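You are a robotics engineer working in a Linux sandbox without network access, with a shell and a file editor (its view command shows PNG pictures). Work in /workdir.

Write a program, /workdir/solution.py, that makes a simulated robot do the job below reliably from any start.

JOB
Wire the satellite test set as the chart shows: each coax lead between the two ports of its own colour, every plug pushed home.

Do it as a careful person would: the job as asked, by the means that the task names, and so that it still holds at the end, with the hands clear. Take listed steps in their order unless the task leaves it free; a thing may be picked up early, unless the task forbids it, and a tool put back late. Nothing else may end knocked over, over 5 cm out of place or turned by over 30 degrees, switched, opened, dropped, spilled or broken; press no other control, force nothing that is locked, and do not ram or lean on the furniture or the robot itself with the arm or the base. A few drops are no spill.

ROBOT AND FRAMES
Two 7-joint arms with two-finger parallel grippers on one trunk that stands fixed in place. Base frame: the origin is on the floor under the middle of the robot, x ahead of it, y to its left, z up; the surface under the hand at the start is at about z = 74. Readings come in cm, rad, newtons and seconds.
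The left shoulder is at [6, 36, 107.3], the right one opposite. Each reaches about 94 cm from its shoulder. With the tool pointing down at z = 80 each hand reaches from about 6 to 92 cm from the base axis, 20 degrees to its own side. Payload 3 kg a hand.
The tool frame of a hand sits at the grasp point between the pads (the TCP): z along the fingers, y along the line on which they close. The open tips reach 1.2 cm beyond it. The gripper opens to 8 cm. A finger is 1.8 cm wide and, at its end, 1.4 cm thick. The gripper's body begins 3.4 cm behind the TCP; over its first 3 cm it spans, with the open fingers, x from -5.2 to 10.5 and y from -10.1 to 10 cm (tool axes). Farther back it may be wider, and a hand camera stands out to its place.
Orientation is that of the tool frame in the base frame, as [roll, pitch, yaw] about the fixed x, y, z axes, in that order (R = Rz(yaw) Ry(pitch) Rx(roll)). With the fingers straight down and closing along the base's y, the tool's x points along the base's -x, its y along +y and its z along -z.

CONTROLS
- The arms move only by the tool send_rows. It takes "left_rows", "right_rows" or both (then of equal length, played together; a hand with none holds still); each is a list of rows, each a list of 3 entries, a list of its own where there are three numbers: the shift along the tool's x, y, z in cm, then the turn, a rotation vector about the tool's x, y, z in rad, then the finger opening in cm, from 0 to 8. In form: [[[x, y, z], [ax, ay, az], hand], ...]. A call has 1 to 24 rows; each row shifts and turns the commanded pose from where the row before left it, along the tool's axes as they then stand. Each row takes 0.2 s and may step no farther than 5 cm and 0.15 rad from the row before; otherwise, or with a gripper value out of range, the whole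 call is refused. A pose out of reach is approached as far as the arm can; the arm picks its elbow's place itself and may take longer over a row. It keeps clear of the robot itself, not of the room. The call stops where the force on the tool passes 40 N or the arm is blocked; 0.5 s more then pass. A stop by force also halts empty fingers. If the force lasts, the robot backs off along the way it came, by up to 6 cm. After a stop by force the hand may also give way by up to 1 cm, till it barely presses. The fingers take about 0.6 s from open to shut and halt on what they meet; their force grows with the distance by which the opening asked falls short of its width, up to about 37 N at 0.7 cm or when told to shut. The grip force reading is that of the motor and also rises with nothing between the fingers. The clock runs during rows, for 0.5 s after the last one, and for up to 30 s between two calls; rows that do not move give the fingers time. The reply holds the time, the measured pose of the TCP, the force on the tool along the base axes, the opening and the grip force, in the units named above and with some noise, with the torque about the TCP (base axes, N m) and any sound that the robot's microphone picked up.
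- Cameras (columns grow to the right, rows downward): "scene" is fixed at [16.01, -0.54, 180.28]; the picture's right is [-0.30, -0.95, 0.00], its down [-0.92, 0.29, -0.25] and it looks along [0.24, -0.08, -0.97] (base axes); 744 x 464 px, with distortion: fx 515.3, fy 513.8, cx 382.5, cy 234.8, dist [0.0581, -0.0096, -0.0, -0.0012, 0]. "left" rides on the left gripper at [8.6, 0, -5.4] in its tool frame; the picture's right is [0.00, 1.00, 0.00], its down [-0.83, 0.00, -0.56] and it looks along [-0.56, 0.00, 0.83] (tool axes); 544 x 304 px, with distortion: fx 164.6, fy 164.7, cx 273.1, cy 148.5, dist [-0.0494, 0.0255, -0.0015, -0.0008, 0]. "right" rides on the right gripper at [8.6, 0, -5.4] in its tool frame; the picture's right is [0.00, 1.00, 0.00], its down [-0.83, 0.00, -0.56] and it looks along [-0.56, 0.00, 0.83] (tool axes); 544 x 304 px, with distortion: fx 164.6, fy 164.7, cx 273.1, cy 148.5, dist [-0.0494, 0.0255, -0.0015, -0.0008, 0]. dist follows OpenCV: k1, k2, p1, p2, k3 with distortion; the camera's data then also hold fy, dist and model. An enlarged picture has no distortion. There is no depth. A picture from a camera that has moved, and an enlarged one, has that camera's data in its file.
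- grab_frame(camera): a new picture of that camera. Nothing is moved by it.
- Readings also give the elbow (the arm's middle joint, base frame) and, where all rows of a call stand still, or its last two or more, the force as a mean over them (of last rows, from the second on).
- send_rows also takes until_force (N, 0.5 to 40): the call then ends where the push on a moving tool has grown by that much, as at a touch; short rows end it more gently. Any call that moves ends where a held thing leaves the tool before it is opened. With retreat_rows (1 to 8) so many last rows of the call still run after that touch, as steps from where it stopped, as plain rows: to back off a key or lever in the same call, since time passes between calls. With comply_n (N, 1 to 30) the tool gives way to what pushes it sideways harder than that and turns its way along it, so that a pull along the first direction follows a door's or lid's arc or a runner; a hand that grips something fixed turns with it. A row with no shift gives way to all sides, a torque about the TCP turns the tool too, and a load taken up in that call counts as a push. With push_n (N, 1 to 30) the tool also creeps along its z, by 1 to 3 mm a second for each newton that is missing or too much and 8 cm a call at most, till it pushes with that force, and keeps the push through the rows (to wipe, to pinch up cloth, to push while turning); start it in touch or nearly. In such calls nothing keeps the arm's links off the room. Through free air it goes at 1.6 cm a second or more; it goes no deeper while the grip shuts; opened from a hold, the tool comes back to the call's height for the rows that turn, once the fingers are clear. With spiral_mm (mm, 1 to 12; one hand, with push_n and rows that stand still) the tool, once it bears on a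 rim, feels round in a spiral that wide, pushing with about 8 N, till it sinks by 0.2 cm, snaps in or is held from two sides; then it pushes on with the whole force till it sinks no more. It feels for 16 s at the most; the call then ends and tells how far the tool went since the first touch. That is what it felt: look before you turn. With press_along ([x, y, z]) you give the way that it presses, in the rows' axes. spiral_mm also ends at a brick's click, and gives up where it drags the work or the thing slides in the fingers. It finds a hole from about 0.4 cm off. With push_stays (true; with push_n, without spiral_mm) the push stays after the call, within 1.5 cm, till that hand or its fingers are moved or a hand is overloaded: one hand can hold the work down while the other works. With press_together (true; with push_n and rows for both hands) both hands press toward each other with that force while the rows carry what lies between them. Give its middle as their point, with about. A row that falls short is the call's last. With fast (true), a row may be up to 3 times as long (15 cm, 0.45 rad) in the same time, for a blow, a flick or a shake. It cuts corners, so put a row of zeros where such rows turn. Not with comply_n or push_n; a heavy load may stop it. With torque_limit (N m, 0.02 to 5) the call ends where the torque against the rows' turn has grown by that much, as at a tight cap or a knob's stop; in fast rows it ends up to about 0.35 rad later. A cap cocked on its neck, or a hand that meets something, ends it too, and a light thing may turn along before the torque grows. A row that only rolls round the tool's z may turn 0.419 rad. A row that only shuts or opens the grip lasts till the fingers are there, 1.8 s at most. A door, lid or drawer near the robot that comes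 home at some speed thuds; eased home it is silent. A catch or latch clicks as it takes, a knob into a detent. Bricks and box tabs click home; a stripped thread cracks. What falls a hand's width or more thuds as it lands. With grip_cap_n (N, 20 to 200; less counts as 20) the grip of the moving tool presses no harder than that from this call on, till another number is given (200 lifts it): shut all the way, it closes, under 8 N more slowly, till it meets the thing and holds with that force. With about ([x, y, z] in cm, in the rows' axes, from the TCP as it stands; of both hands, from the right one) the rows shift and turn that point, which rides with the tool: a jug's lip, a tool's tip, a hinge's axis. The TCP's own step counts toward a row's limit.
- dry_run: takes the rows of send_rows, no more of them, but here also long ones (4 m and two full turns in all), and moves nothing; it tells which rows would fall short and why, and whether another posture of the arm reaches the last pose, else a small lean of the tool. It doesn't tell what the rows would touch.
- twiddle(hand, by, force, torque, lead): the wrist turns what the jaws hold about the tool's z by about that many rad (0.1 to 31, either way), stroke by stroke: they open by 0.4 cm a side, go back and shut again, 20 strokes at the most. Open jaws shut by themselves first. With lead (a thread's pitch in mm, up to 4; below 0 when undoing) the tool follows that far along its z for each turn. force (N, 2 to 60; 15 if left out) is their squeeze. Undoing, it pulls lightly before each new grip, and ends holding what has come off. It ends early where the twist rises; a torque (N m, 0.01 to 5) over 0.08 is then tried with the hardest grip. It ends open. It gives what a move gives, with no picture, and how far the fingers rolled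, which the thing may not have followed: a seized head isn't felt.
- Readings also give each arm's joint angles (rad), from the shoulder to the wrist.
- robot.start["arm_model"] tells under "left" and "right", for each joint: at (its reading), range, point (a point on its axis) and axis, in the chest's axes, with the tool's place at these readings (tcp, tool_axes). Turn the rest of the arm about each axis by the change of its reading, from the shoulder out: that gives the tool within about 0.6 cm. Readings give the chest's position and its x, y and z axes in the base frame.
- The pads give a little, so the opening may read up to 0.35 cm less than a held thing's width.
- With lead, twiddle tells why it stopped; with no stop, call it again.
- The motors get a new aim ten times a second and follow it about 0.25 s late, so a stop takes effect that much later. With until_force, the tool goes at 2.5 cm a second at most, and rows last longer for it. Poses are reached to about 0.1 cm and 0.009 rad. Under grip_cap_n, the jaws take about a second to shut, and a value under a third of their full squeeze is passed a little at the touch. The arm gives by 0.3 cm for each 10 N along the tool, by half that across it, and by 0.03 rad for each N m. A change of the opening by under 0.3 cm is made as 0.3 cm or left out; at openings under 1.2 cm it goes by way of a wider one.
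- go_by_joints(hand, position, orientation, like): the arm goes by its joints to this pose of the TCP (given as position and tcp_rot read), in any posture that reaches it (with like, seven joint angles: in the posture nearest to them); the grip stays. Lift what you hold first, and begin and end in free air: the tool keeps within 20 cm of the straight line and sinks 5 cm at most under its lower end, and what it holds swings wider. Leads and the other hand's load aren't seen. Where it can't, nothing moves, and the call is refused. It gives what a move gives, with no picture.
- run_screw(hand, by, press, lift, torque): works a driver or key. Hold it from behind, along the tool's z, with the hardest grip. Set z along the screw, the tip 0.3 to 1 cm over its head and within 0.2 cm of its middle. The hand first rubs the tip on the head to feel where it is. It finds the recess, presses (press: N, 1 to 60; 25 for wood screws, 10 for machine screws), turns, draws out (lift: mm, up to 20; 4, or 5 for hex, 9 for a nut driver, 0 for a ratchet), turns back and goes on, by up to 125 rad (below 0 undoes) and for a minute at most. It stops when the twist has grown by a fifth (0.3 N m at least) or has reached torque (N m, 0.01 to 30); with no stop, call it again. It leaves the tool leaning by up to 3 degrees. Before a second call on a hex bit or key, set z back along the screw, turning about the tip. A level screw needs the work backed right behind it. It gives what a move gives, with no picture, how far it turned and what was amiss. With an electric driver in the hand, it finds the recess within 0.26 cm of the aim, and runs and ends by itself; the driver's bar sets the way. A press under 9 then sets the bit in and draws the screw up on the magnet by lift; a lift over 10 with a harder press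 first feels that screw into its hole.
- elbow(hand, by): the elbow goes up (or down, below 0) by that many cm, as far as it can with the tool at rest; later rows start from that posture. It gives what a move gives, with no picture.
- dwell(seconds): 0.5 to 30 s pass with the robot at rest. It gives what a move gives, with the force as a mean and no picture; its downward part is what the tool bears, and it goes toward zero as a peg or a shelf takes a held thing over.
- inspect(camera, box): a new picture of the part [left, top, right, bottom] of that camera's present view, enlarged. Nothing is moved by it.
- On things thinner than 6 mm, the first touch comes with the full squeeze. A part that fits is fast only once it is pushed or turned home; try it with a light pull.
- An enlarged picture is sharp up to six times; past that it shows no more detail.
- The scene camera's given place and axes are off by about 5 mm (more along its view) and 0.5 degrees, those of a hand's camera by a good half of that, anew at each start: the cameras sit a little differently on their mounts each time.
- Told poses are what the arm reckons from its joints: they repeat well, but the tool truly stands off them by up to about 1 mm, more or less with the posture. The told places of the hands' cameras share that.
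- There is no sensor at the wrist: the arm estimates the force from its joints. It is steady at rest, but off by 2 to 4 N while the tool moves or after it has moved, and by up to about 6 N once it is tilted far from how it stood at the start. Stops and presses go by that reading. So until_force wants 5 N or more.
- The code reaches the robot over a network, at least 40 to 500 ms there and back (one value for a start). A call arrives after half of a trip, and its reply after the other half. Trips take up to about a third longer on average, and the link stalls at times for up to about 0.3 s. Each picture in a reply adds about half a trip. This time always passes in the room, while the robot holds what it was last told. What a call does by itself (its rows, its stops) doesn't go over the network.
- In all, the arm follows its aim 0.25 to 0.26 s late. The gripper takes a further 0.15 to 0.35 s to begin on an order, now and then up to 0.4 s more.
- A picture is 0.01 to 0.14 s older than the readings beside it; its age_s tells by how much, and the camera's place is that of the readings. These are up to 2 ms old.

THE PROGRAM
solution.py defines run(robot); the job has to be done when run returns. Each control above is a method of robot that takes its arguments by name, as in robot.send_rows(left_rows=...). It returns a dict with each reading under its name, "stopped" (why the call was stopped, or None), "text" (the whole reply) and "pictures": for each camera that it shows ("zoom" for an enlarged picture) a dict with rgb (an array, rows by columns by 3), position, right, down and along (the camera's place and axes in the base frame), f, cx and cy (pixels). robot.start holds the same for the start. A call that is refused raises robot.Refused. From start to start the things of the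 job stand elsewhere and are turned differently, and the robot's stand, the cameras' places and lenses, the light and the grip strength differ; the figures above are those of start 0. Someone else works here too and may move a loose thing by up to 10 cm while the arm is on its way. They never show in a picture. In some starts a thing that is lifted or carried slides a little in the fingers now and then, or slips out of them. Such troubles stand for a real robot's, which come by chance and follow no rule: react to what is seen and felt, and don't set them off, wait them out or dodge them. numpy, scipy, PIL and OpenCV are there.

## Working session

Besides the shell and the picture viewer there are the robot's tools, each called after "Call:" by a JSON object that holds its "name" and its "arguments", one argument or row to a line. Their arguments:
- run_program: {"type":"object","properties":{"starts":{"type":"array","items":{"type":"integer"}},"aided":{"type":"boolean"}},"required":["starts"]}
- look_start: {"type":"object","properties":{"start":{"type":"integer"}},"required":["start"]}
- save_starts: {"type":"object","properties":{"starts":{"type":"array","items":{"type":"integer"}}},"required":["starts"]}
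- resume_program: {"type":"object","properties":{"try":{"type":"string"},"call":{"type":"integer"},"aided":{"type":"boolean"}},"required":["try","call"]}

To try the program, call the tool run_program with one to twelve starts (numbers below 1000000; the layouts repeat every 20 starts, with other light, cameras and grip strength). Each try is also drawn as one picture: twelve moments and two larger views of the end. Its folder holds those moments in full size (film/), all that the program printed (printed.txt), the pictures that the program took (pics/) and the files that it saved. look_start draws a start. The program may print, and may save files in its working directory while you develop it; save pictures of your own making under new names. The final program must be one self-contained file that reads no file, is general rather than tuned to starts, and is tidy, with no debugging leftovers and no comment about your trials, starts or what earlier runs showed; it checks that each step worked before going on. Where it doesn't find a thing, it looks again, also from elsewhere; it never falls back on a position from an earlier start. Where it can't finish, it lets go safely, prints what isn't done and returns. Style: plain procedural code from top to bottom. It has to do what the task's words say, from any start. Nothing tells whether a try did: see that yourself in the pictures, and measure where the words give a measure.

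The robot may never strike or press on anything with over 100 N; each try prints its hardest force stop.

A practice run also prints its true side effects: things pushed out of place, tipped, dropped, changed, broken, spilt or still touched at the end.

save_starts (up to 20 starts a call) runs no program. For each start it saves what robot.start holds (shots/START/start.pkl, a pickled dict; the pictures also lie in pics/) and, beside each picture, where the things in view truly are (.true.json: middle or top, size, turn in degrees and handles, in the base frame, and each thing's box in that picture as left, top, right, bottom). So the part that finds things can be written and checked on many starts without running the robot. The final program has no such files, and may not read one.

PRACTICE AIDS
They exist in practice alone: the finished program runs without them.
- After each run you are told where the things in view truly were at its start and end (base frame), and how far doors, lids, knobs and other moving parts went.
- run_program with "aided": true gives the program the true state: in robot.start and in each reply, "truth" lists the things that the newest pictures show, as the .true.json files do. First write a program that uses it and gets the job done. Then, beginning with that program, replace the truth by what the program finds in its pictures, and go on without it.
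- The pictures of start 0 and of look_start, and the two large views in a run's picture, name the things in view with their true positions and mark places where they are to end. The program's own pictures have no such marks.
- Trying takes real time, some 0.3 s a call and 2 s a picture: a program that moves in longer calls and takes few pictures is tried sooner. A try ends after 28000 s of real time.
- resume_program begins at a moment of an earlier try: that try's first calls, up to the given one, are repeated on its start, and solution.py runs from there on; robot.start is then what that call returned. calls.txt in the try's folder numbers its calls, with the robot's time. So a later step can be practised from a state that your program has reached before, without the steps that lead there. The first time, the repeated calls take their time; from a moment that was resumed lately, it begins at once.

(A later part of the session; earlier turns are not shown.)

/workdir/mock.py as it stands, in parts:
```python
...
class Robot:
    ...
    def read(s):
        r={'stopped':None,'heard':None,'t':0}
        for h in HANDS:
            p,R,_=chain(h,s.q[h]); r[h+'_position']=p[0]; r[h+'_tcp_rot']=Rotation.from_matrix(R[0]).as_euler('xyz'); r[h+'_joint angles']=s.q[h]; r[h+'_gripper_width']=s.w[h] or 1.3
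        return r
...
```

View /workdir/runs/031_start104/film.png

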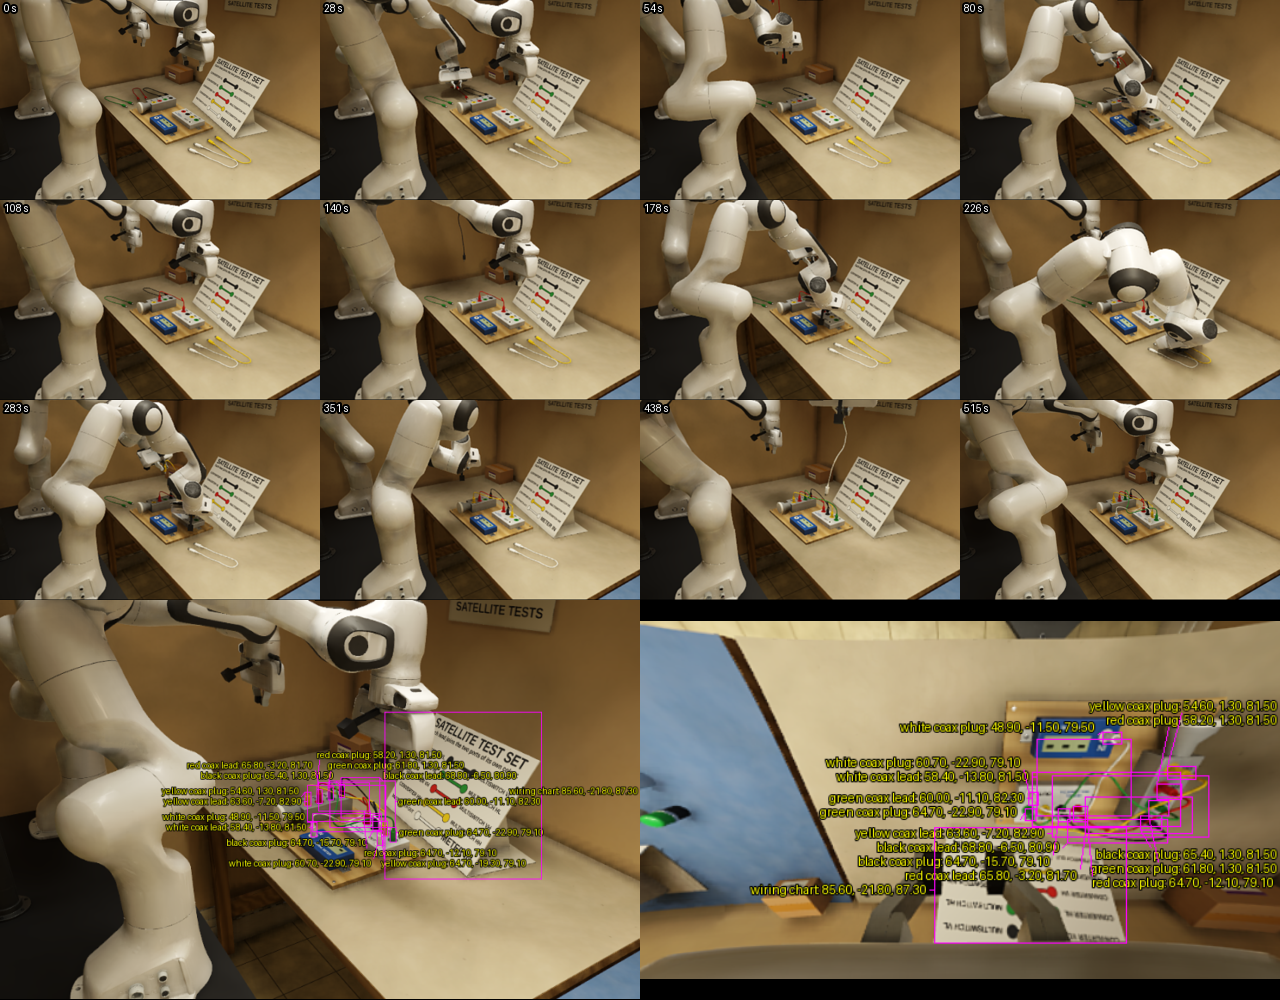

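```bash
cd /workdir; for d in runs/031_*; do echo "$d: $(cat $d/printed.txt | wc -c) printed bytes; snaps: $(grep -c snap $d/calls.txt)"; done; head -12 runs/031_start104/calls.txt | cut -c1-200
```

```text
runs/031_start100: 0 printed bytes; snaps: 0
runs/031_start101: 0 printed bytes; snaps: 0
runs/031_start102: 0 printed bytes; snaps: 0
runs/031_start103: 0 printed bytes; snaps: 0
runs/031_start104: 0 printed bytes; snaps: 0
runs/031_start105: 0 printed bytes; snaps: 0
runs/031_start106: 0 printed bytes; snaps: 0
runs/031_start107: 0 printed bytes; snaps: 0
runs/031_start108: 0 printed bytes; snaps: 0
runs/031_start109: 0 printed bytes; snaps: 0
1 1.5 s go_by_joints
2 3.4 s go_by_joints
3 3.8 s grab_frame
4 4.5 s grab_frame
5 8.6 s go_by_joints
6 10.2 s go_by_joints
7 10.6 s grab_frame
8 12.2 s grab_frame
9 14.4 s inspect
10 18.7 s go_by_joints
11 19.1 s inspect
12 21.7 s send_rows
```

Call:
{"name": "run_program", "arguments": {
  "starts": [110,111,112,113,114,115,116,117,118,119]
}}

```text
start 110: the program ran to its end; ended at 505 s after 247 calls; force stops 0; side effects: none; picture: runs/032_start110/film.png
truly, at the start (base frame, cm): black coax lead middle [69.0, 28.0, 74.3]; black coax plug middle [66.4, 17.2, 74.7], turned -1.0 degrees; black coax plug middle [71.2, 17.1, 74.7], turned -1.0 degrees; green coax lead middle [33.6, 40.9, 74.3]; green coax plug middle [36.0, 30.0, 74.7], turned 25.0 degrees; green coax plug middle [40.4, 32.0, 74.7], turned 25.0 degrees; red coax lead middle [55.0, 35.3, 74.3]; red coax plug middle [48.3, 26.4, 74.7], turned -24.0 degrees; red coax plug middle [52.7, 24.4, 74.7], turned -24.0 degrees; yellow coax lead middle [51.8, -36.9, 74.4]; yellow coax plug middle [55.5, -26.5, 74.7], turned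 -29.0 degrees; yellow coax plug middle [57.9, -27.9, 74.7], turned -23.0 degrees; white coax lead middle [45.4, -38.7, 74.4]; white coax plug middle [41.0, -28.4, 74.7], turned 11.0 degrees; white coax plug middle [45.9, -27.5, 74.7], turned 9.0 degrees; wiring chart middle [75.8, -9.2, 87.3], turned -99.0 degrees
truly, at the end (base frame, cm): black coax lead middle [60.5, 2.4, 83.5]; black coax plug middle [55.4, 11.3, 81.5], turned 123.0 degrees; black coax plug middle [54.7, -5.7, 79.1], turned -70.0 degrees; green coax lead middle [50.8, -1.8, 86.9]; green coax plug middle [54.7, -12.9, 79.1], turned 3.0 degrees; green coax plug middle [51.8, 11.3, 81.5], turned 129.0 degrees; red coax lead middle [46.8, 2.1, 82.1]; red coax plug middle [54.7, -2.1, 79.1], turned -32.0 degrees; red coax plug middle [48.2, 11.3, 81.5], turned 128.0 degrees; yellow coax lead middle [47.0, 0.1, 81.6]; yellow coax plug middle [44.6, 11.3, 81.5], turned -132.0 degrees; yellow coax plug middle [54.7, -9.3, 79.1], turned 83.0 degrees; white coax lead middle [42.1, -10.3, 84.0]; white coax plug middle [38.9, -1.5, 79.5], turned -112.0 degrees; white coax plug middle [50.7, -12.9, 79.1], turned 82.0 degrees

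start 111: the program ran to its end; ended at 491 s after 262 calls; force stops 0; side effects: none; picture: runs/032_start111/film.png
truly, at the start (base frame, cm): black coax lead middle [54.8, 37.3, 74.3]; black coax plug middle [57.2, 26.4, 74.7], turned 25.0 degrees; black coax plug middle [61.5, 28.4, 74.7], turned 25.0 degrees; green coax lead middle [33.9, 35.0, 74.3]; green coax plug middle [30.0, 24.5, 74.7], turned -8.0 degrees; green coax plug middle [34.7, 23.9, 74.7], turned -8.0 degrees; red coax lead middle [43.2, 38.5, 74.3]; red coax plug middle [42.4, 27.4, 74.7], turned 9.0 degrees; red coax plug middle [47.1, 28.1, 74.7], turned 9.0 degrees; yellow coax lead middle [50.5, -35.1, 74.4]; yellow coax plug middle [51.7, -24.1, 74.7], turned -16.0 degrees; yellow coax plug middle [56.3, -25.6, 74.7], turned -20.0 degrees; white coax lead middle [44.7, -37.7, 74.4]; white coax plug middle [38.1, -28.6, 74.7], turned 23.0 degrees; white coax plug middle [42.6, -26.8, 74.7], turned 23.0 degrees; wiring chart middle [77.5, -5.1, 87.3], turned -103.0 degrees
truly, at the end (base frame, cm): black coax lead middle [49.9, 2.5, 83.1]; black coax plug middle [54.7, -5.7, 79.1], turned -46.0 degrees; black coax plug middle [55.4, 11.3, 81.5], turned 123.0 degrees; green coax lead middle [49.6, -1.2, 83.4]; green coax plug middle [54.7, -12.9, 79.1], turned -13.0 degrees; green coax plug middle [51.8, 11.3, 81.5], turned 122.0 degrees; red coax lead middle [47.0, 2.2, 82.0]; red coax plug middle [54.7, -2.1, 79.1], turned -28.0 degrees; red coax plug middle [48.2, 11.3, 81.5], turned 133.0 degrees; yellow coax lead middle [53.6, 2.7, 83.1]; yellow coax plug middle [54.7, -9.3, 79.1], turned 82.0 degrees; yellow coax plug middle [44.6, 11.3, 81.5], turned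 -96.0 degrees; white coax lead middle [48.6, -3.4, 83.3]; white coax plug middle [50.7, -12.9, 79.1], turned 88.0 degrees; white coax plug middle [38.9, -1.5, 79.5], turned -87.0 degrees

start 112: the program ran to its end; ended at 499 s after 243 calls; force stops 0; side effects: none; picture: runs/032_start112/film.png
truly, at the start (base frame, cm): black coax lead middle [68.8, 42.6, 74.3]; black coax plug middle [62.0, 33.8, 74.7], turned -26.0 degrees; black coax plug middle [66.3, 31.8, 74.7], turned -26.0 degrees; green coax lead middle [42.1, 42.7, 74.3]; green coax plug middle [39.2, 31.9, 74.7], turned -3.0 degrees; green coax plug middle [44.0, 31.7, 74.7], turned -3.0 degrees; red coax lead middle [50.6, 39.1, 74.3]; red coax plug middle [48.8, 28.1, 74.7], turned 3.0 degrees; red coax plug middle [53.6, 28.3, 74.7], turned 3.0 degrees; yellow coax lead middle [55.7, -30.6, 74.3]; yellow coax plug middle [54.3, -19.5, 74.7], turned -6.0 degrees; yellow coax plug middle [59.1, -20.0, 74.7], turned -6.0 degrees; white coax lead middle [42.6, -33.9, 74.3]; white coax plug middle [39.6, -23.2, 74.7], turned 3.0 degrees; white coax plug middle [44.4, -22.9, 74.7], turned 3.0 degrees; wiring chart middle [81.8, 6.0, 87.3], turned -89.0 degrees
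truly, at the end (base frame, cm): black coax lead middle [65.6, 7.3, 83.9]; black coax plug middle [60.4, 16.3, 81.5], turned 128.0 degrees; black coax plug middle [59.7, -0.7, 79.1], turned -73.0 degrees; green coax lead middle [55.5, 2.9, 86.7]; green coax plug middle [59.7, -7.9, 79.1], turned -7.0 degrees; green coax plug middle [56.8, 16.2, 81.5], turned 128.0 degrees; red coax lead middle [52.0, 7.1, 82.1]; red coax plug middle [59.7, 2.9, 79.1], turned -47.0 degrees; red coax plug middle [53.2, 16.3, 81.5], turned 138.0 degrees; yellow coax lead middle [52.1, 5.1, 81.9]; yellow coax plug middle [49.6, 16.3, 81.5], turned -141.0 degrees; yellow coax plug middle [59.7, -4.3, 79.1], turned 83.0 degrees; white coax lead middle [48.6, -4.3, 87.0]; white coax plug middle [43.9, 3.4, 79.5], turned -127.0 degrees; white coax plug middle [55.7, -7.9, 79.1], turned 83.0 degrees

start 113: the program ran to its end; ended at 513 s after 266 calls; force stops 0; side effects: none; picture: runs/032_start113/film.png
truly, at the start (base frame, cm): black coax lead middle [64.1, 26.0, 74.3]; black coax plug middle [61.3, 15.2, 74.7], turned -2.0 degrees; black coax plug middle [66.1, 15.1, 74.7], turned -2.0 degrees; green coax lead middle [36.2, 25.7, 74.3]; green coax plug middle [35.7, 14.6, 74.7], turned 9.0 degrees; green coax plug middle [40.4, 15.4, 74.7], turned 10.0 degrees; red coax lead middle [49.6, 28.3, 74.3]; red coax plug middle [50.8, 17.2, 74.7], turned 19.0 degrees; red coax plug middle [55.3, 18.7, 74.7], turned 19.0 degrees; yellow coax lead middle [56.5, -47.3, 74.3]; yellow coax plug middle [54.8, -36.3, 74.7], turned -3.0 degrees; yellow coax plug middle [59.5, -36.6, 74.7], turned -3.0 degrees; white coax lead middle [46.4, -44.7, 74.3]; white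 coax plug middle [44.2, -33.8, 74.7], turned -1.0 degrees; white coax plug middle [49.0, -33.9, 74.7], turned -1.0 degrees; wiring chart middle [82.9, -7.2, 87.3], turned -80.0 degrees
truly, at the end (base frame, cm): black coax lead middle [66.1, -7.8, 84.8]; black coax plug middle [59.7, -15.7, 79.1], turned 31.0 degrees; black coax plug middle [60.4, 1.3, 81.5], turned 128.0 degrees; green coax lead middle [55.0, -11.8, 85.8]; green coax plug middle [59.7, -22.9, 79.1], turned -23.0 degrees; green coax plug middle [56.8, 1.3, 81.5], turned 128.0 degrees; red coax lead middle [51.8, -7.9, 82.8]; red coax plug middle [59.7, -12.1, 79.1], turned -46.0 degrees; red coax plug middle [53.2, 1.3, 81.5], turned 133.0 degrees; yellow coax lead middle [58.6, -7.4, 83.9]; yellow coax plug middle [59.7, -19.3, 79.1], turned 77.0 degrees; yellow coax plug middle [49.6, 1.3, 81.5], turned -98.0 degrees; white coax lead middle [48.6, -19.2, 86.8]; white coax plug middle [43.9, -11.5, 79.5], turned -125.0 degrees; white coax plug middle [55.7, -22.9, 79.1], turned 77.0 degrees

start 114: the program ran to its end; ended at 464 s after 228 calls; force stops 0; side effects: none; picture: runs/032_start114/film.png
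truly, at the start (base frame, cm): black coax lead middle [59.9, 37.1, 74.3]; black coax plug middle [56.0, 26.7, 74.7], turned -8.0 degrees; black coax plug middle [60.8, 26.0, 74.7], turned -8.0 degrees; green coax lead middle [42.4, 36.6, 74.4]; green coax plug middle [35.7, 27.3, 74.7], turned -24.0 degrees; green coax plug middle [40.3, 26.0, 74.7], turned -25.0 degrees; red coax lead middle [49.3, 41.2, 74.4]; red coax plug middle [46.8, 30.6, 74.7], turned 4.0 degrees; red coax plug middle [51.5, 30.1, 74.7], turned -3.0 degrees; yellow coax lead middle [53.3, -37.5, 74.3]; yellow coax plug middle [48.4, -27.5, 74.7], turned 14.0 degrees; yellow coax plug middle [53.0, -26.4, 74.7], turned 14.0 degrees; white coax lead middle [41.6, -38.8, 74.3]; white coax plug middle [37.2, -28.6, 74.7], turned 11.0 degrees; white coax plug middle [41.9, -27.7, 74.7], turned 11.0 degrees; wiring chart middle [77.6, 4.0, 87.3], turned -101.0 degrees
truly, at the end (base frame, cm): black coax lead middle [59.5, 3.0, 81.5]; black coax plug middle [55.4, 11.3, 81.5], turned 128.0 degrees; black coax plug middle [54.7, -5.7, 79.1], turned -28.0 degrees; green coax lead middle [56.8, -0.4, 82.8]; green coax plug middle [51.8, 11.3, 81.5], turned 123.0 degrees; green coax plug middle [54.7, -12.9, 79.1], turned -28.0 degrees; red coax lead middle [47.1, 2.0, 82.1]; red coax plug middle [54.7, -2.1, 79.1], turned -23.0 degrees; red coax plug middle [48.2, 11.3, 81.5], turned 128.0 degrees; yellow coax lead middle [47.0, 0.2, 81.7]; yellow coax plug middle [44.6, 11.3, 81.5], turned -132.0 degrees; yellow coax plug middle [54.7, -9.3, 79.1], turned 82.0 degrees; white coax lead middle [42.1, -10.3, 84.2]; white coax plug middle [38.9, -1.5, 79.5], turned -124.0 degrees; white coax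 plug middle [50.7, -12.9, 79.1], turned 88.0 degrees

start 115: the program ran to its end; ended at 488 s after 245 calls; force stops 0; side effects: none; picture: runs/032_start115/film.png
truly, at the start (base frame, cm): black coax lead middle [71.0, 42.4, 74.3]; black coax plug middle [67.0, 31.9, 74.7], turned -8.0 degrees; black coax plug middle [71.8, 31.2, 74.7], turned -8.0 degrees; green coax lead middle [39.3, 41.4, 74.3]; green coax plug middle [40.7, 30.3, 74.7], turned 20.0 degrees; green coax plug middle [45.2, 31.9, 74.7], turned 20.0 degrees; red coax lead middle [58.4, 41.1, 74.3]; red coax plug middle [55.8, 30.2, 74.7], turned -1.0 degrees; red coax plug middle [60.6, 30.1, 74.7], turned -1.0 degrees; yellow coax lead middle [64.5, -29.3, 74.3]; yellow coax plug middle [61.8, -18.5, 74.7], turned 2.0 degrees; yellow coax plug middle [66.6, -18.3, 74.7], turned 2.0 degrees; white coax lead middle [51.0, -36.5, 74.3]; white coax plug middle [49.6, -25.4, 74.7], turned -5.0 degrees; white coax plug middle [54.4, -25.9, 74.7], turned -5.0 degrees; wiring chart middle [85.9, 4.5, 87.3], turned -98.0 degrees
truly, at the end (base frame, cm): black coax lead middle [70.5, 7.6, 82.6]; black coax plug middle [65.4, 16.3, 81.5], turned 127.0 degrees; black coax plug middle [64.7, -0.7, 79.1], turned -71.0 degrees; green coax lead middle [60.2, 3.2, 86.2]; green coax plug middle [64.7, -7.9, 79.1], turned -16.0 degrees; green coax plug middle [61.8, 16.3, 81.5], turned 123.0 degrees; red coax lead middle [66.8, 11.5, 83.3]; red coax plug middle [58.2, 16.3, 81.5], turned 131.0 degrees; red coax plug middle [64.7, 2.9, 79.1], turned -71.0 degrees; yellow coax lead middle [63.5, 7.8, 84.2]; yellow coax plug middle [64.7, -4.3, 79.1], turned 82.0 degrees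; yellow coax plug middle [54.6, 16.4, 81.5], turned -100.0 degrees; white coax lead middle [54.4, -3.4, 87.8]; white coax plug middle [48.9, 3.4, 79.5], turned -128.0 degrees; white coax plug middle [60.7, -7.9, 79.1], turned 84.0 degrees

start 116: the program ran to its end; ended at 494 s after 239 calls; force stops 0; side effects: none; picture: runs/032_start116/film.png
truly, at the start (base frame, cm): black coax lead middle [67.8, 38.8, 74.3]; black coax plug middle [67.4, 27.6, 74.7], turned 10.0 degrees; black coax plug middle [72.1, 28.4, 74.7], turned 10.0 degrees; green coax lead middle [39.2, 36.1, 74.3]; green coax plug middle [41.4, 25.2, 74.7], turned 24.0 degrees; green coax plug middle [45.8, 27.2, 74.7], turned 24.0 degrees; red coax lead middle [60.2, 38.4, 74.3]; red coax plug middle [57.5, 27.6, 74.7], turned -2.0 degrees; red coax plug middle [62.3, 27.5, 74.7], turned -2.0 degrees; yellow coax lead middle [72.3, -37.6, 74.3]; yellow coax plug middle [65.0, -29.2, 74.7], turned 28.0 degrees; yellow coax plug middle [69.3, -26.9, 74.7], turned 28.0 degrees; white coax lead middle [42.3, -34.3, 74.3]; white coax plug middle [43.2, -23.2, 74.7], turned -17.0 degrees; white coax plug middle [47.8, -24.6, 74.7], turned -17.0 degrees; wiring chart middle [84.5, -6.2, 87.3], turned -92.0 degrees
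truly, at the end (base frame, cm): black coax lead middle [70.2, 2.8, 81.6]; black coax plug middle [65.4, 11.3, 81.5], turned 128.0 degrees; black coax plug middle [64.7, -5.7, 79.1], turned -71.0 degrees; green coax lead middle [59.9, -1.7, 85.4]; green coax plug middle [64.7, -12.9, 79.1], turned -34.0 degrees; green coax plug middle [61.8, 11.3, 81.5], turned 129.0 degrees; red coax lead middle [56.9, 2.0, 82.8]; red coax plug middle [64.7, -2.1, 79.1], turned -33.0 degrees; red coax plug middle [58.2, 11.3, 81.5], turned 132.0 degrees; yellow coax lead middle [63.6, 2.7, 83.5]; yellow coax plug middle [64.7, -9.3, 79.1], turned 76.0 degrees; yellow coax plug middle [54.6, 11.3, 81.5], turned -88.0 degrees; white coax lead middle [52.2, -10.3, 84.7]; white coax plug middle [48.9, -1.5, 79.5], turned -115.0 degrees; white coax plug middle [60.7, -12.9, 79.1], turned 83.0 degrees

start 117: the program ran to its end; ended at 475 s after 244 calls; force stops 0; side effects: none; picture: runs/032_start117/film.png
truly, at the start (base frame, cm): black coax lead middle [64.1, 31.8, 74.3]; black coax plug middle [65.2, 20.7, 74.7], turned 18.0 degrees; black coax plug middle [69.7, 22.2, 74.7], turned 18.0 degrees; green coax lead middle [26.2, 33.6, 74.3]; green coax plug middle [29.5, 23.0, 74.7], turned 30.0 degrees; green coax plug middle [33.7, 25.3, 74.7], turned 30.0 degrees; red coax lead middle [42.9, 36.5, 74.3]; red coax plug middle [45.9, 25.8, 74.7], turned 28.0 degrees; red coax plug middle [50.1, 28.0, 74.7], turned 28.0 degrees; yellow coax lead middle [65.9, -35.4, 74.3]; yellow coax plug middle [59.0, -26.7, 74.7], turned 26.0 degrees; yellow coax plug middle [63.3, -24.6, 74.7], turned 26.0 degrees; white coax lead middle [43.0, -35.1, 74.3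]; white coax plug middle [40.1, -24.4, 74.7], turned 3.0 degrees; white coax plug middle [44.9, -24.2, 74.7], turned 3.0 degrees; wiring chart middle [79.7, -10.4, 87.3], turned -87.0 degrees
truly, at the end (base frame, cm): black coax lead middle [60.1, 2.7, 81.6]; black coax plug middle [55.4, 11.3, 81.5], turned 123.0 degrees; black coax plug middle [54.7, -5.7, 79.1], turned -70.0 degrees; green coax lead middle [50.5, -1.9, 86.7]; green coax plug middle [54.7, -12.9, 79.1], turned 3.0 degrees; green coax plug middle [51.8, 11.3, 81.5], turned 115.0 degrees; red coax lead middle [46.8, 1.8, 83.0]; red coax plug middle [54.7, -2.1, 79.1], turned -32.0 degrees; red coax plug middle [48.2, 11.3, 81.5], turned 133.0 degrees; yellow coax lead middle [53.6, 2.7, 83.5]; yellow coax plug middle [54.7, -9.3, 79.1], turned 82.0 degrees; yellow coax plug middle [44.6, 11.3, 81.5], turned -93.0 degrees; white coax lead middle [42.9, -9.8, 85.9]; white coax plug middle [38.9, -1.5, 79.5], turned -128.0 degrees; white coax plug middle [50.7, -12.9, 79.1], turned 82.0 degrees

start 118: the program ran to its end; ended at 484 s after 266 calls; force stops 0; side effects: none; picture: runs/032_start118/film.png
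truly, at the start (base frame, cm): black coax lead middle [72.0, 49.9, 74.3]; black coax plug middle [67.4, 39.7, 74.7], turned -12.0 degrees; black coax plug middle [72.1, 38.7, 74.7], turned -12.0 degrees; green coax lead middle [44.8, 48.5, 74.3]; green coax plug middle [44.0, 37.4, 74.7], turned 9.0 degrees; green coax plug middle [48.8, 38.1, 74.7], turned 9.0 degrees; red coax lead middle [64.3, 49.1, 74.3]; red coax plug middle [56.7, 41.0, 74.7], turned -31.0 degrees; red coax plug middle [60.8, 38.5, 74.7], turned -31.0 degrees; yellow coax lead middle [60.9, -26.8, 74.3]; yellow coax plug middle [61.7, -15.7, 74.7], turned -17.0 degrees; yellow coax plug middle [66.3, -17.1, 74.7], turned -17.0 degrees; white coax lead middle [51.2, -32.6, 74.3]; white coax plug middle [51.9, -21.5, 74.7], turned -16.0 degrees; white coax plug middle [56.6, -22.9, 74.7], turned -16.0 degrees; wiring chart middle [88.5, 3.2, 87.3], turned -82.0 degrees
truly, at the end (base frame, cm): black coax lead middle [70.4, 12.3, 83.5]; black coax plug middle [65.4, 21.3, 81.5], turned 122.0 degrees; black coax plug middle [64.7, 4.3, 79.1], turned -69.0 degrees; green coax lead middle [60.2, 8.2, 85.9]; green coax plug middle [64.7, -2.9, 79.1], turned -19.0 degrees; green coax plug middle [61.8, 21.3, 81.5], turned 128.0 degrees; red coax lead middle [57.1, 12.1, 82.1]; red coax plug middle [64.7, 7.9, 79.1], turned -36.0 degrees; red coax plug middle [58.2, 21.3, 81.5], turned 134.0 degrees; yellow coax lead middle [57.0, 10.0, 81.7]; yellow coax plug middle [54.6, 21.3, 81.5], turned -121.0 degrees; yellow coax plug middle [64.7, 0.7, 79.1], turned 84.0 degrees; white coax lead middle [53.4, 0.6, 86.6]; white coax plug middle [48.9, 8.5, 79.5], turned -126.0 degrees; white coax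 plug middle [60.7, -2.9, 79.1], turned 82.0 degrees

start 119: the program ran to its end; ended at 603 s after 292 calls; force stops 0; side effects: none; picture: runs/032_start119/film.png
truly, at the start (base frame, cm): black coax lead middle [52.0, 36.7, 74.4]; black coax plug middle [54.9, 25.5, 74.7], turned 23.0 degrees; black coax plug middle [58.7, 28.4, 74.7], turned 25.0 degrees; green coax lead middle [38.7, 35.6, 74.3]; green coax plug middle [34.9, 25.1, 74.7], turned -8.0 degrees; green coax plug middle [39.6, 24.5, 74.7], turned -8.0 degrees; red coax lead middle [48.3, 36.7, 74.4]; red coax plug middle [44.8, 26.0, 74.7], turned -4.0 degrees; red coax plug middle [49.5, 25.7, 74.7], turned -12.0 degrees; yellow coax lead middle [51.0, -38.8, 74.3]; yellow coax plug middle [50.0, -27.7, 74.7], turned -7.0 degrees; yellow coax plug middle [54.7, -28.3, 74.7], turned -7.0 degrees; white coax lead middle [43.5, -34.4, 74.3]; white coax plug middle [41.4, -23.5, 74.7], turned -2.0 degrees; white coax plug middle [46.2, -23.6, 74.7], turned -2.0 degrees; wiring chart middle [81.1, -5.5, 87.3], turned -96.0 degrees
truly, at the end (base frame, cm): black coax lead middle [59.2, 3.1, 81.3]; black coax plug middle [55.4, 11.3, 81.5], turned 128.0 degrees; black coax plug middle [54.7, -5.7, 79.1], turned -11.0 degrees; green coax lead middle [49.8, -1.8, 85.7]; green coax plug middle [54.7, -12.9, 79.1], turned -26.0 degrees; green coax plug middle [51.8, 11.3, 81.5], turned 126.0 degrees; red coax lead middle [47.0, 2.0, 82.0]; red coax plug middle [54.7, -2.1, 79.1], turned -23.0 degrees; red coax plug middle [48.2, 11.3, 81.5], turned 133.0 degrees; yellow coax lead middle [47.1, 0.1, 81.7]; yellow coax plug middle [44.6, 11.3, 81.5], turned -128.0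 degrees; yellow coax plug middle [54.7, -9.3, 79.1], turned 82.0 degrees; white coax lead middle [42.4, -10.4, 82.9]; white coax plug middle [38.9, -1.5, 79.5], turned -68.0 degrees; white coax plug middle [50.7, -12.9, 79.1], turned 91.0 degrees
```

```bash
cd /workdir; python - <<'E'
import glob,collections
for d in sorted(glob.glob('runs/03[12]_*')):
    L=[l.split() for l in open(d+'/calls.txt')]
    c=collections.Counter(l[3] for l in L)
    s=''.join({'go_by_joints':'J','grab_frame':'g','inspect':'i','send_rows':'r','dwell':' D '}[l[3]] for l in L)
    print(d[-8:],len(open(d+'/printed.txt').read()),dict(c))
    if d[-3:] in ('119','118','113','111','105'):
        for part in s.split(' D '): print('      ',part)
E
ls runs/032_start119 runs/032_start119/film; ls runs/032_start119/pics | wc -l
```

```text
start100 0 {'go_by_joints': 44, 'grab_frame': 12, 'inspect': 73, 'send_rows': 110, 'dwell': 5}
start101 0 {'go_by_joints': 45, 'grab_frame': 12, 'inspect': 70, 'send_rows': 100, 'dwell': 5}
start102 0 {'go_by_joints': 46, 'grab_frame': 12, 'inspect': 71, 'send_rows': 104, 'dwell': 5}
start103 0 {'go_by_joints': 44, 'grab_frame': 12, 'inspect': 65, 'send_rows': 100, 'dwell': 5}
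start104 0 {'go_by_joints': 46, 'grab_frame': 12, 'inspect': 65, 'send_rows': 100, 'dwell': 5}
start105 0 {'go_by_joints': 44, 'grab_frame': 12, 'inspect': 66, 'send_rows': 100, 'dwell': 5}
       JJggJJggiJirrrrrJJJ
       iririrrriiJiirrrrrJJiirrrrrJggiJirrrrrJJJ
       iririrrriiJiirrrrrJJiirrrrrJggiiJirrrrrJJJ
       iririrrriiJiirrrrrJJiirrrrrJggiJirrrrrJJJ
       iririrrriiJiirrrrrJJiirrrrrJggiJirrrrrJJJ
       iririrrriiJiirrrrrJJiirrrrrJiiiiiiiiii
start106 0 {'go_by_joints': 47, 'grab_frame': 14, 'inspect': 73, 'send_rows': 111, 'dwell': 5}
start107 0 {'go_by_joints': 45, 'grab_frame': 12, 'inspect': 65, 'send_rows': 104, 'dwell': 5}
start108 0 {'go_by_joints': 49, 'grab_frame': 14, 'inspect': 77, 'send_rows': 103, 'dwell': 5}
start109 0 {'go_by_joints': 49, 'grab_frame': 12, 'inspect': 70, 'send_rows': 100, 'dwell': 5}
start110 0 {'go_by_joints': 49, 'grab_frame': 16, 'inspect': 73, 'send_rows': 104, 'dwell': 5}
start111 0 {'go_by_joints': 49, 'grab_frame': 12, 'inspect': 80, 'send_rows': 114, 'dwell': 6}
       JJggJJggiJirrrrrJJJJ
       iririrrriiJiirrrrrJJiirrrrrJggiiiiiJirrrrrJJJ
       iririrrriiJiirrrrrJJiirrrrrJggiJJirrrrrJJJ
       iririrrriiJiirrrrrJJiirrrrrJggiJirrrrrJJJ
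       iririririririririririrrrJrJJ
       iririrrriiJiirrrrrJJiirrrrrJggiJirrrrrJJJ
       iririrrriiJiirrrrrJJiirrrrrJiiiiiiiiii
start112 0 {'go_by_joints': 47, 'grab_frame': 12, 'inspect': 67, 'send_rows': 111, 'dwell': 5}
start113 0 {'go_by_joints': 49, 'grab_frame': 16, 'inspect': 84, 'send_rows': 112, 'dwell': 5}
       JJggJJggiJirrrrrJJJ
       iririrrriiJiirrrrrJJiirrrrrJggiiiiJirrrJggiiiiiiJirrrJggiiiiiiJirrrrrJJJJ
       iririrrriiJiirrrrrJJiirrrrrJggiJirrrrrJJJ
       iririrrriiJiirrrrrJJiirrrrrJggiJirrrrrJJJ
       iririririrrriiJiirrrrrrrJJiirrrrrJggiJirrrrrJJJ
       iririrrriiJiirrrrrJJiirrrrrrrJiiiiiiiiii
start114 0 {'go_by_joints': 44, 'grab_frame': 12, 'inspect': 65, 'send_rows': 102, 'dwell': 5}
start115 0 {'go_by_joints': 49, 'grab_frame': 14, 'inspect': 71, 'send_rows': 104, 'dwell': 5}
start116 0 {'go_by_joints': 47, 'grab_frame': 14, 'inspect': 73, 'send_rows': 100, 'dwell': 5}
start117 0 {'go_by_joints': 51, 'grab_frame': 14, 'inspect': 70, 'send_rows': 100, 'dwell': 5}
start118 0 {'go_by_joints': 49, 'grab_frame': 12, 'inspect': 78, 'send_rows': 121, 'dwell': 6}
       JJggJJggiJirrrrrJJJ
       iririrrriiJiirrrrrJJiirrrrrJggiJirrrrrJJJ
       iririrrriiJiirrrrrJJiirrrrrrrJiirrrrrJggiJJirrrrrJJJ
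       iririrrriiJiirrrrrJJiirrrrrJggiJirrrrrJJJ
       iririririririririririrrrJrJJ
       iririrrriiJiirrrrrJJiirrrrrJggiJirrrrrJJJ
       iririrrriiJiirrrrrJJiirrrrrJiiiiiiiiii
start119 0 {'go_by_joints': 58, 'grab_frame': 12, 'inspect': 82, 'send_rows': 132, 'dwell': 6}
       JJggJJggiJirrrrrJJJ
       iririririrrriiJiirrrrrJJiirrrrrJggiJirrrrrJJJ
       iririrrriiJiirrrrrJJiirrrrrJggiJirrrrrJJJ
       iririrrriiJiirrrrrJJiirrrrrJiirrrrrJggiJirrrrrJJJ
       iririrrriiJiirrrrrJJiirrrrrJggiJirrrrrJJJJJ
       iririrrriiJiirrrrrJJiirrrJiiJiirrrJJrrrrrrrJJJ
       iririrrJriiJiirrrrrJJiirrrrrrrJiiiiiiiiii
runs/032_start119:
calls.txt
film
film.png
pics
printed.txt
solution.py

runs/032_start119/film:
00_0s.png
01_31s.png
02_60s.png
03_89s.png
04_118s.png
05_156s.png
06_197s.png
07_246s.png
08_308s.png
09_405s.png
10_505s.png
11_603s.png
194
```

View /workdir/runs/032_start119/film.png

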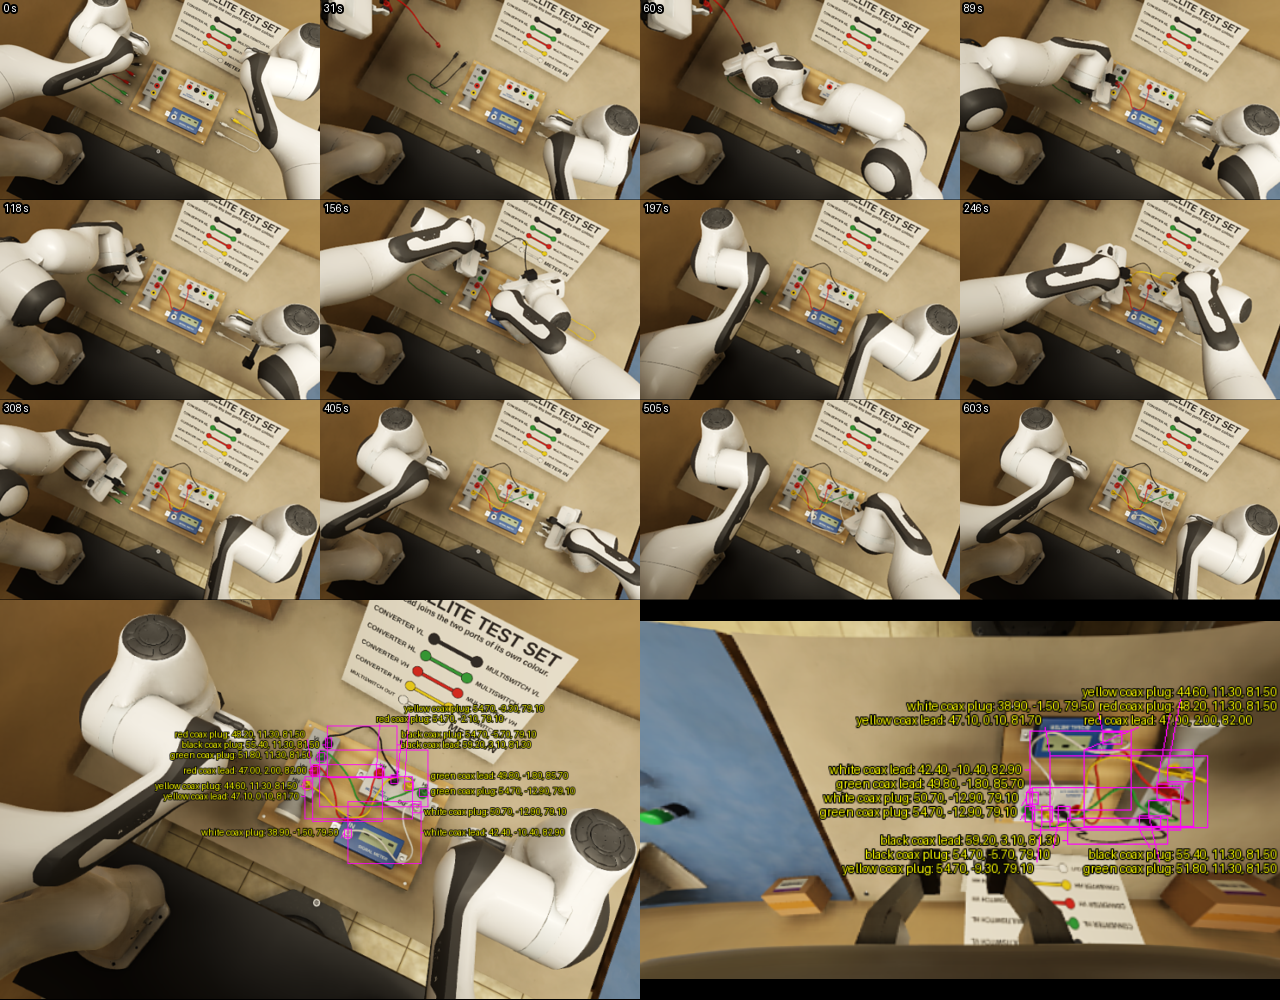

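```bash
cd /workdir; sed -n 218,258p runs/032_start119/calls.txt | tr '\n' ';'; echo; ls runs/032_start119/pics | grep png | tail -42 | tr '\n' ' '; cat mont.py
```

```text
218 462.3 s send_rows;219 463.7 s send_rows;220 466.0 s send_rows;221 469.5 s go_by_joints;222 471.9 s go_by_joints;223 472.2 s inspect;224 473.4 s inspect;225 475.7 s send_rows;226 479.2 s send_rows;227 480.2 s send_rows;228 481.9 s go_by_joints;229 482.2 s inspect;230 483.1 s inspect;231 487.5 s go_by_joints;232 487.8 s inspect;233 488.9 s inspect;234 491.4 s send_rows;235 492.8 s send_rows;236 494.4 s send_rows;237 499.0 s go_by_joints;238 504.9 s go_by_joints;239 506.1 s send_rows;240 507.4 s send_rows;241 509.0 s send_rows;242 510.3 s send_rows;243 512.6 s send_rows;244 514.2 s send_rows;245 517.1 s send_rows;246 520.2 s go_by_joints;247 522.6 s go_by_joints;248 527.0 s go_by_joints;249 532.7 s dwell;250 533.0 s inspect;251 540.7 s send_rows;252 540.9 s inspect;253 543.5 s send_rows;254 543.8 s inspect;255 547.2 s send_rows;256 548.5 s send_rows;257 551.7 s go_by_joints;258 555.0 s send_rows;
202_zoom.png 203_zoom.png 205_zoom.png 206_zoom.png 215_zoom.png 216_zoom.png 224_left.png 225_right.png 226_zoom.png 228_zoom.png 244_zoom.png 246_zoom.png 248_zoom.png 252_zoom.png 253_zoom.png 256_zoom.png 257_zoom.png 265_zoom.png 266_zoom.png 272_zoom.png 273_zoom.png 275_zoom.png 276_zoom.png 295_zoom.png 297_zoom.png 299_zoom.png 304_zoom.png 305_zoom.png 307_zoom.png 309_zoom.png 317_zoom.png 318_zoom.png 328_zoom.png 329_zoom.png 330_zoom.png 331_zoom.png 332_zoom.png 333_zoom.png 334_zoom.png 335_zoom.png 336_zoom.png 337_zoom.png import sys
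from PIL import Image, ImageDraw
def mont(files, out, cols=2, scale=1.0):
    ims=[Image.open(f).convert('RGB') for f in files]
    ims=[i.resize((int(i.width*scale),int(i.height*scale)),Image.LANCZOS) for i in ims]
    w=max(i.width for i in ims); h=max(i.height for i in ims)
    M=Image.new('RGB',(w*cols,h*((len(ims)+cols-1)//cols)))
    d=ImageDraw.Draw(M)
    for k,(i,f) in enumerate(zip(ims,files)):
        M.paste(i,((k%cols)*w,(k//cols)*h)); d.text(((k%cols)*w+3,(k//cols)*h+3),f.split('/')[-1],fill=(255,0,255))
    M.save(out)
if __name__=='__main__':
    mont(sys.argv[4:],sys.argv[1],int(sys.argv[2]),float(sys.argv[3]))
```

```bash
cd /workdir/runs/032_start119/pics; python ../../../mont.py /tmp/m119.png 3 0.8 252_zoom.png 253_zoom.png 265_zoom.png 266_zoom.png 272_zoom.png 273_zoom.png 275_zoom.png 276_zoom.png 317_zoom.png 318_zoom.png 336_zoom.png 337_zoom.png
```

```text
(no output)
```

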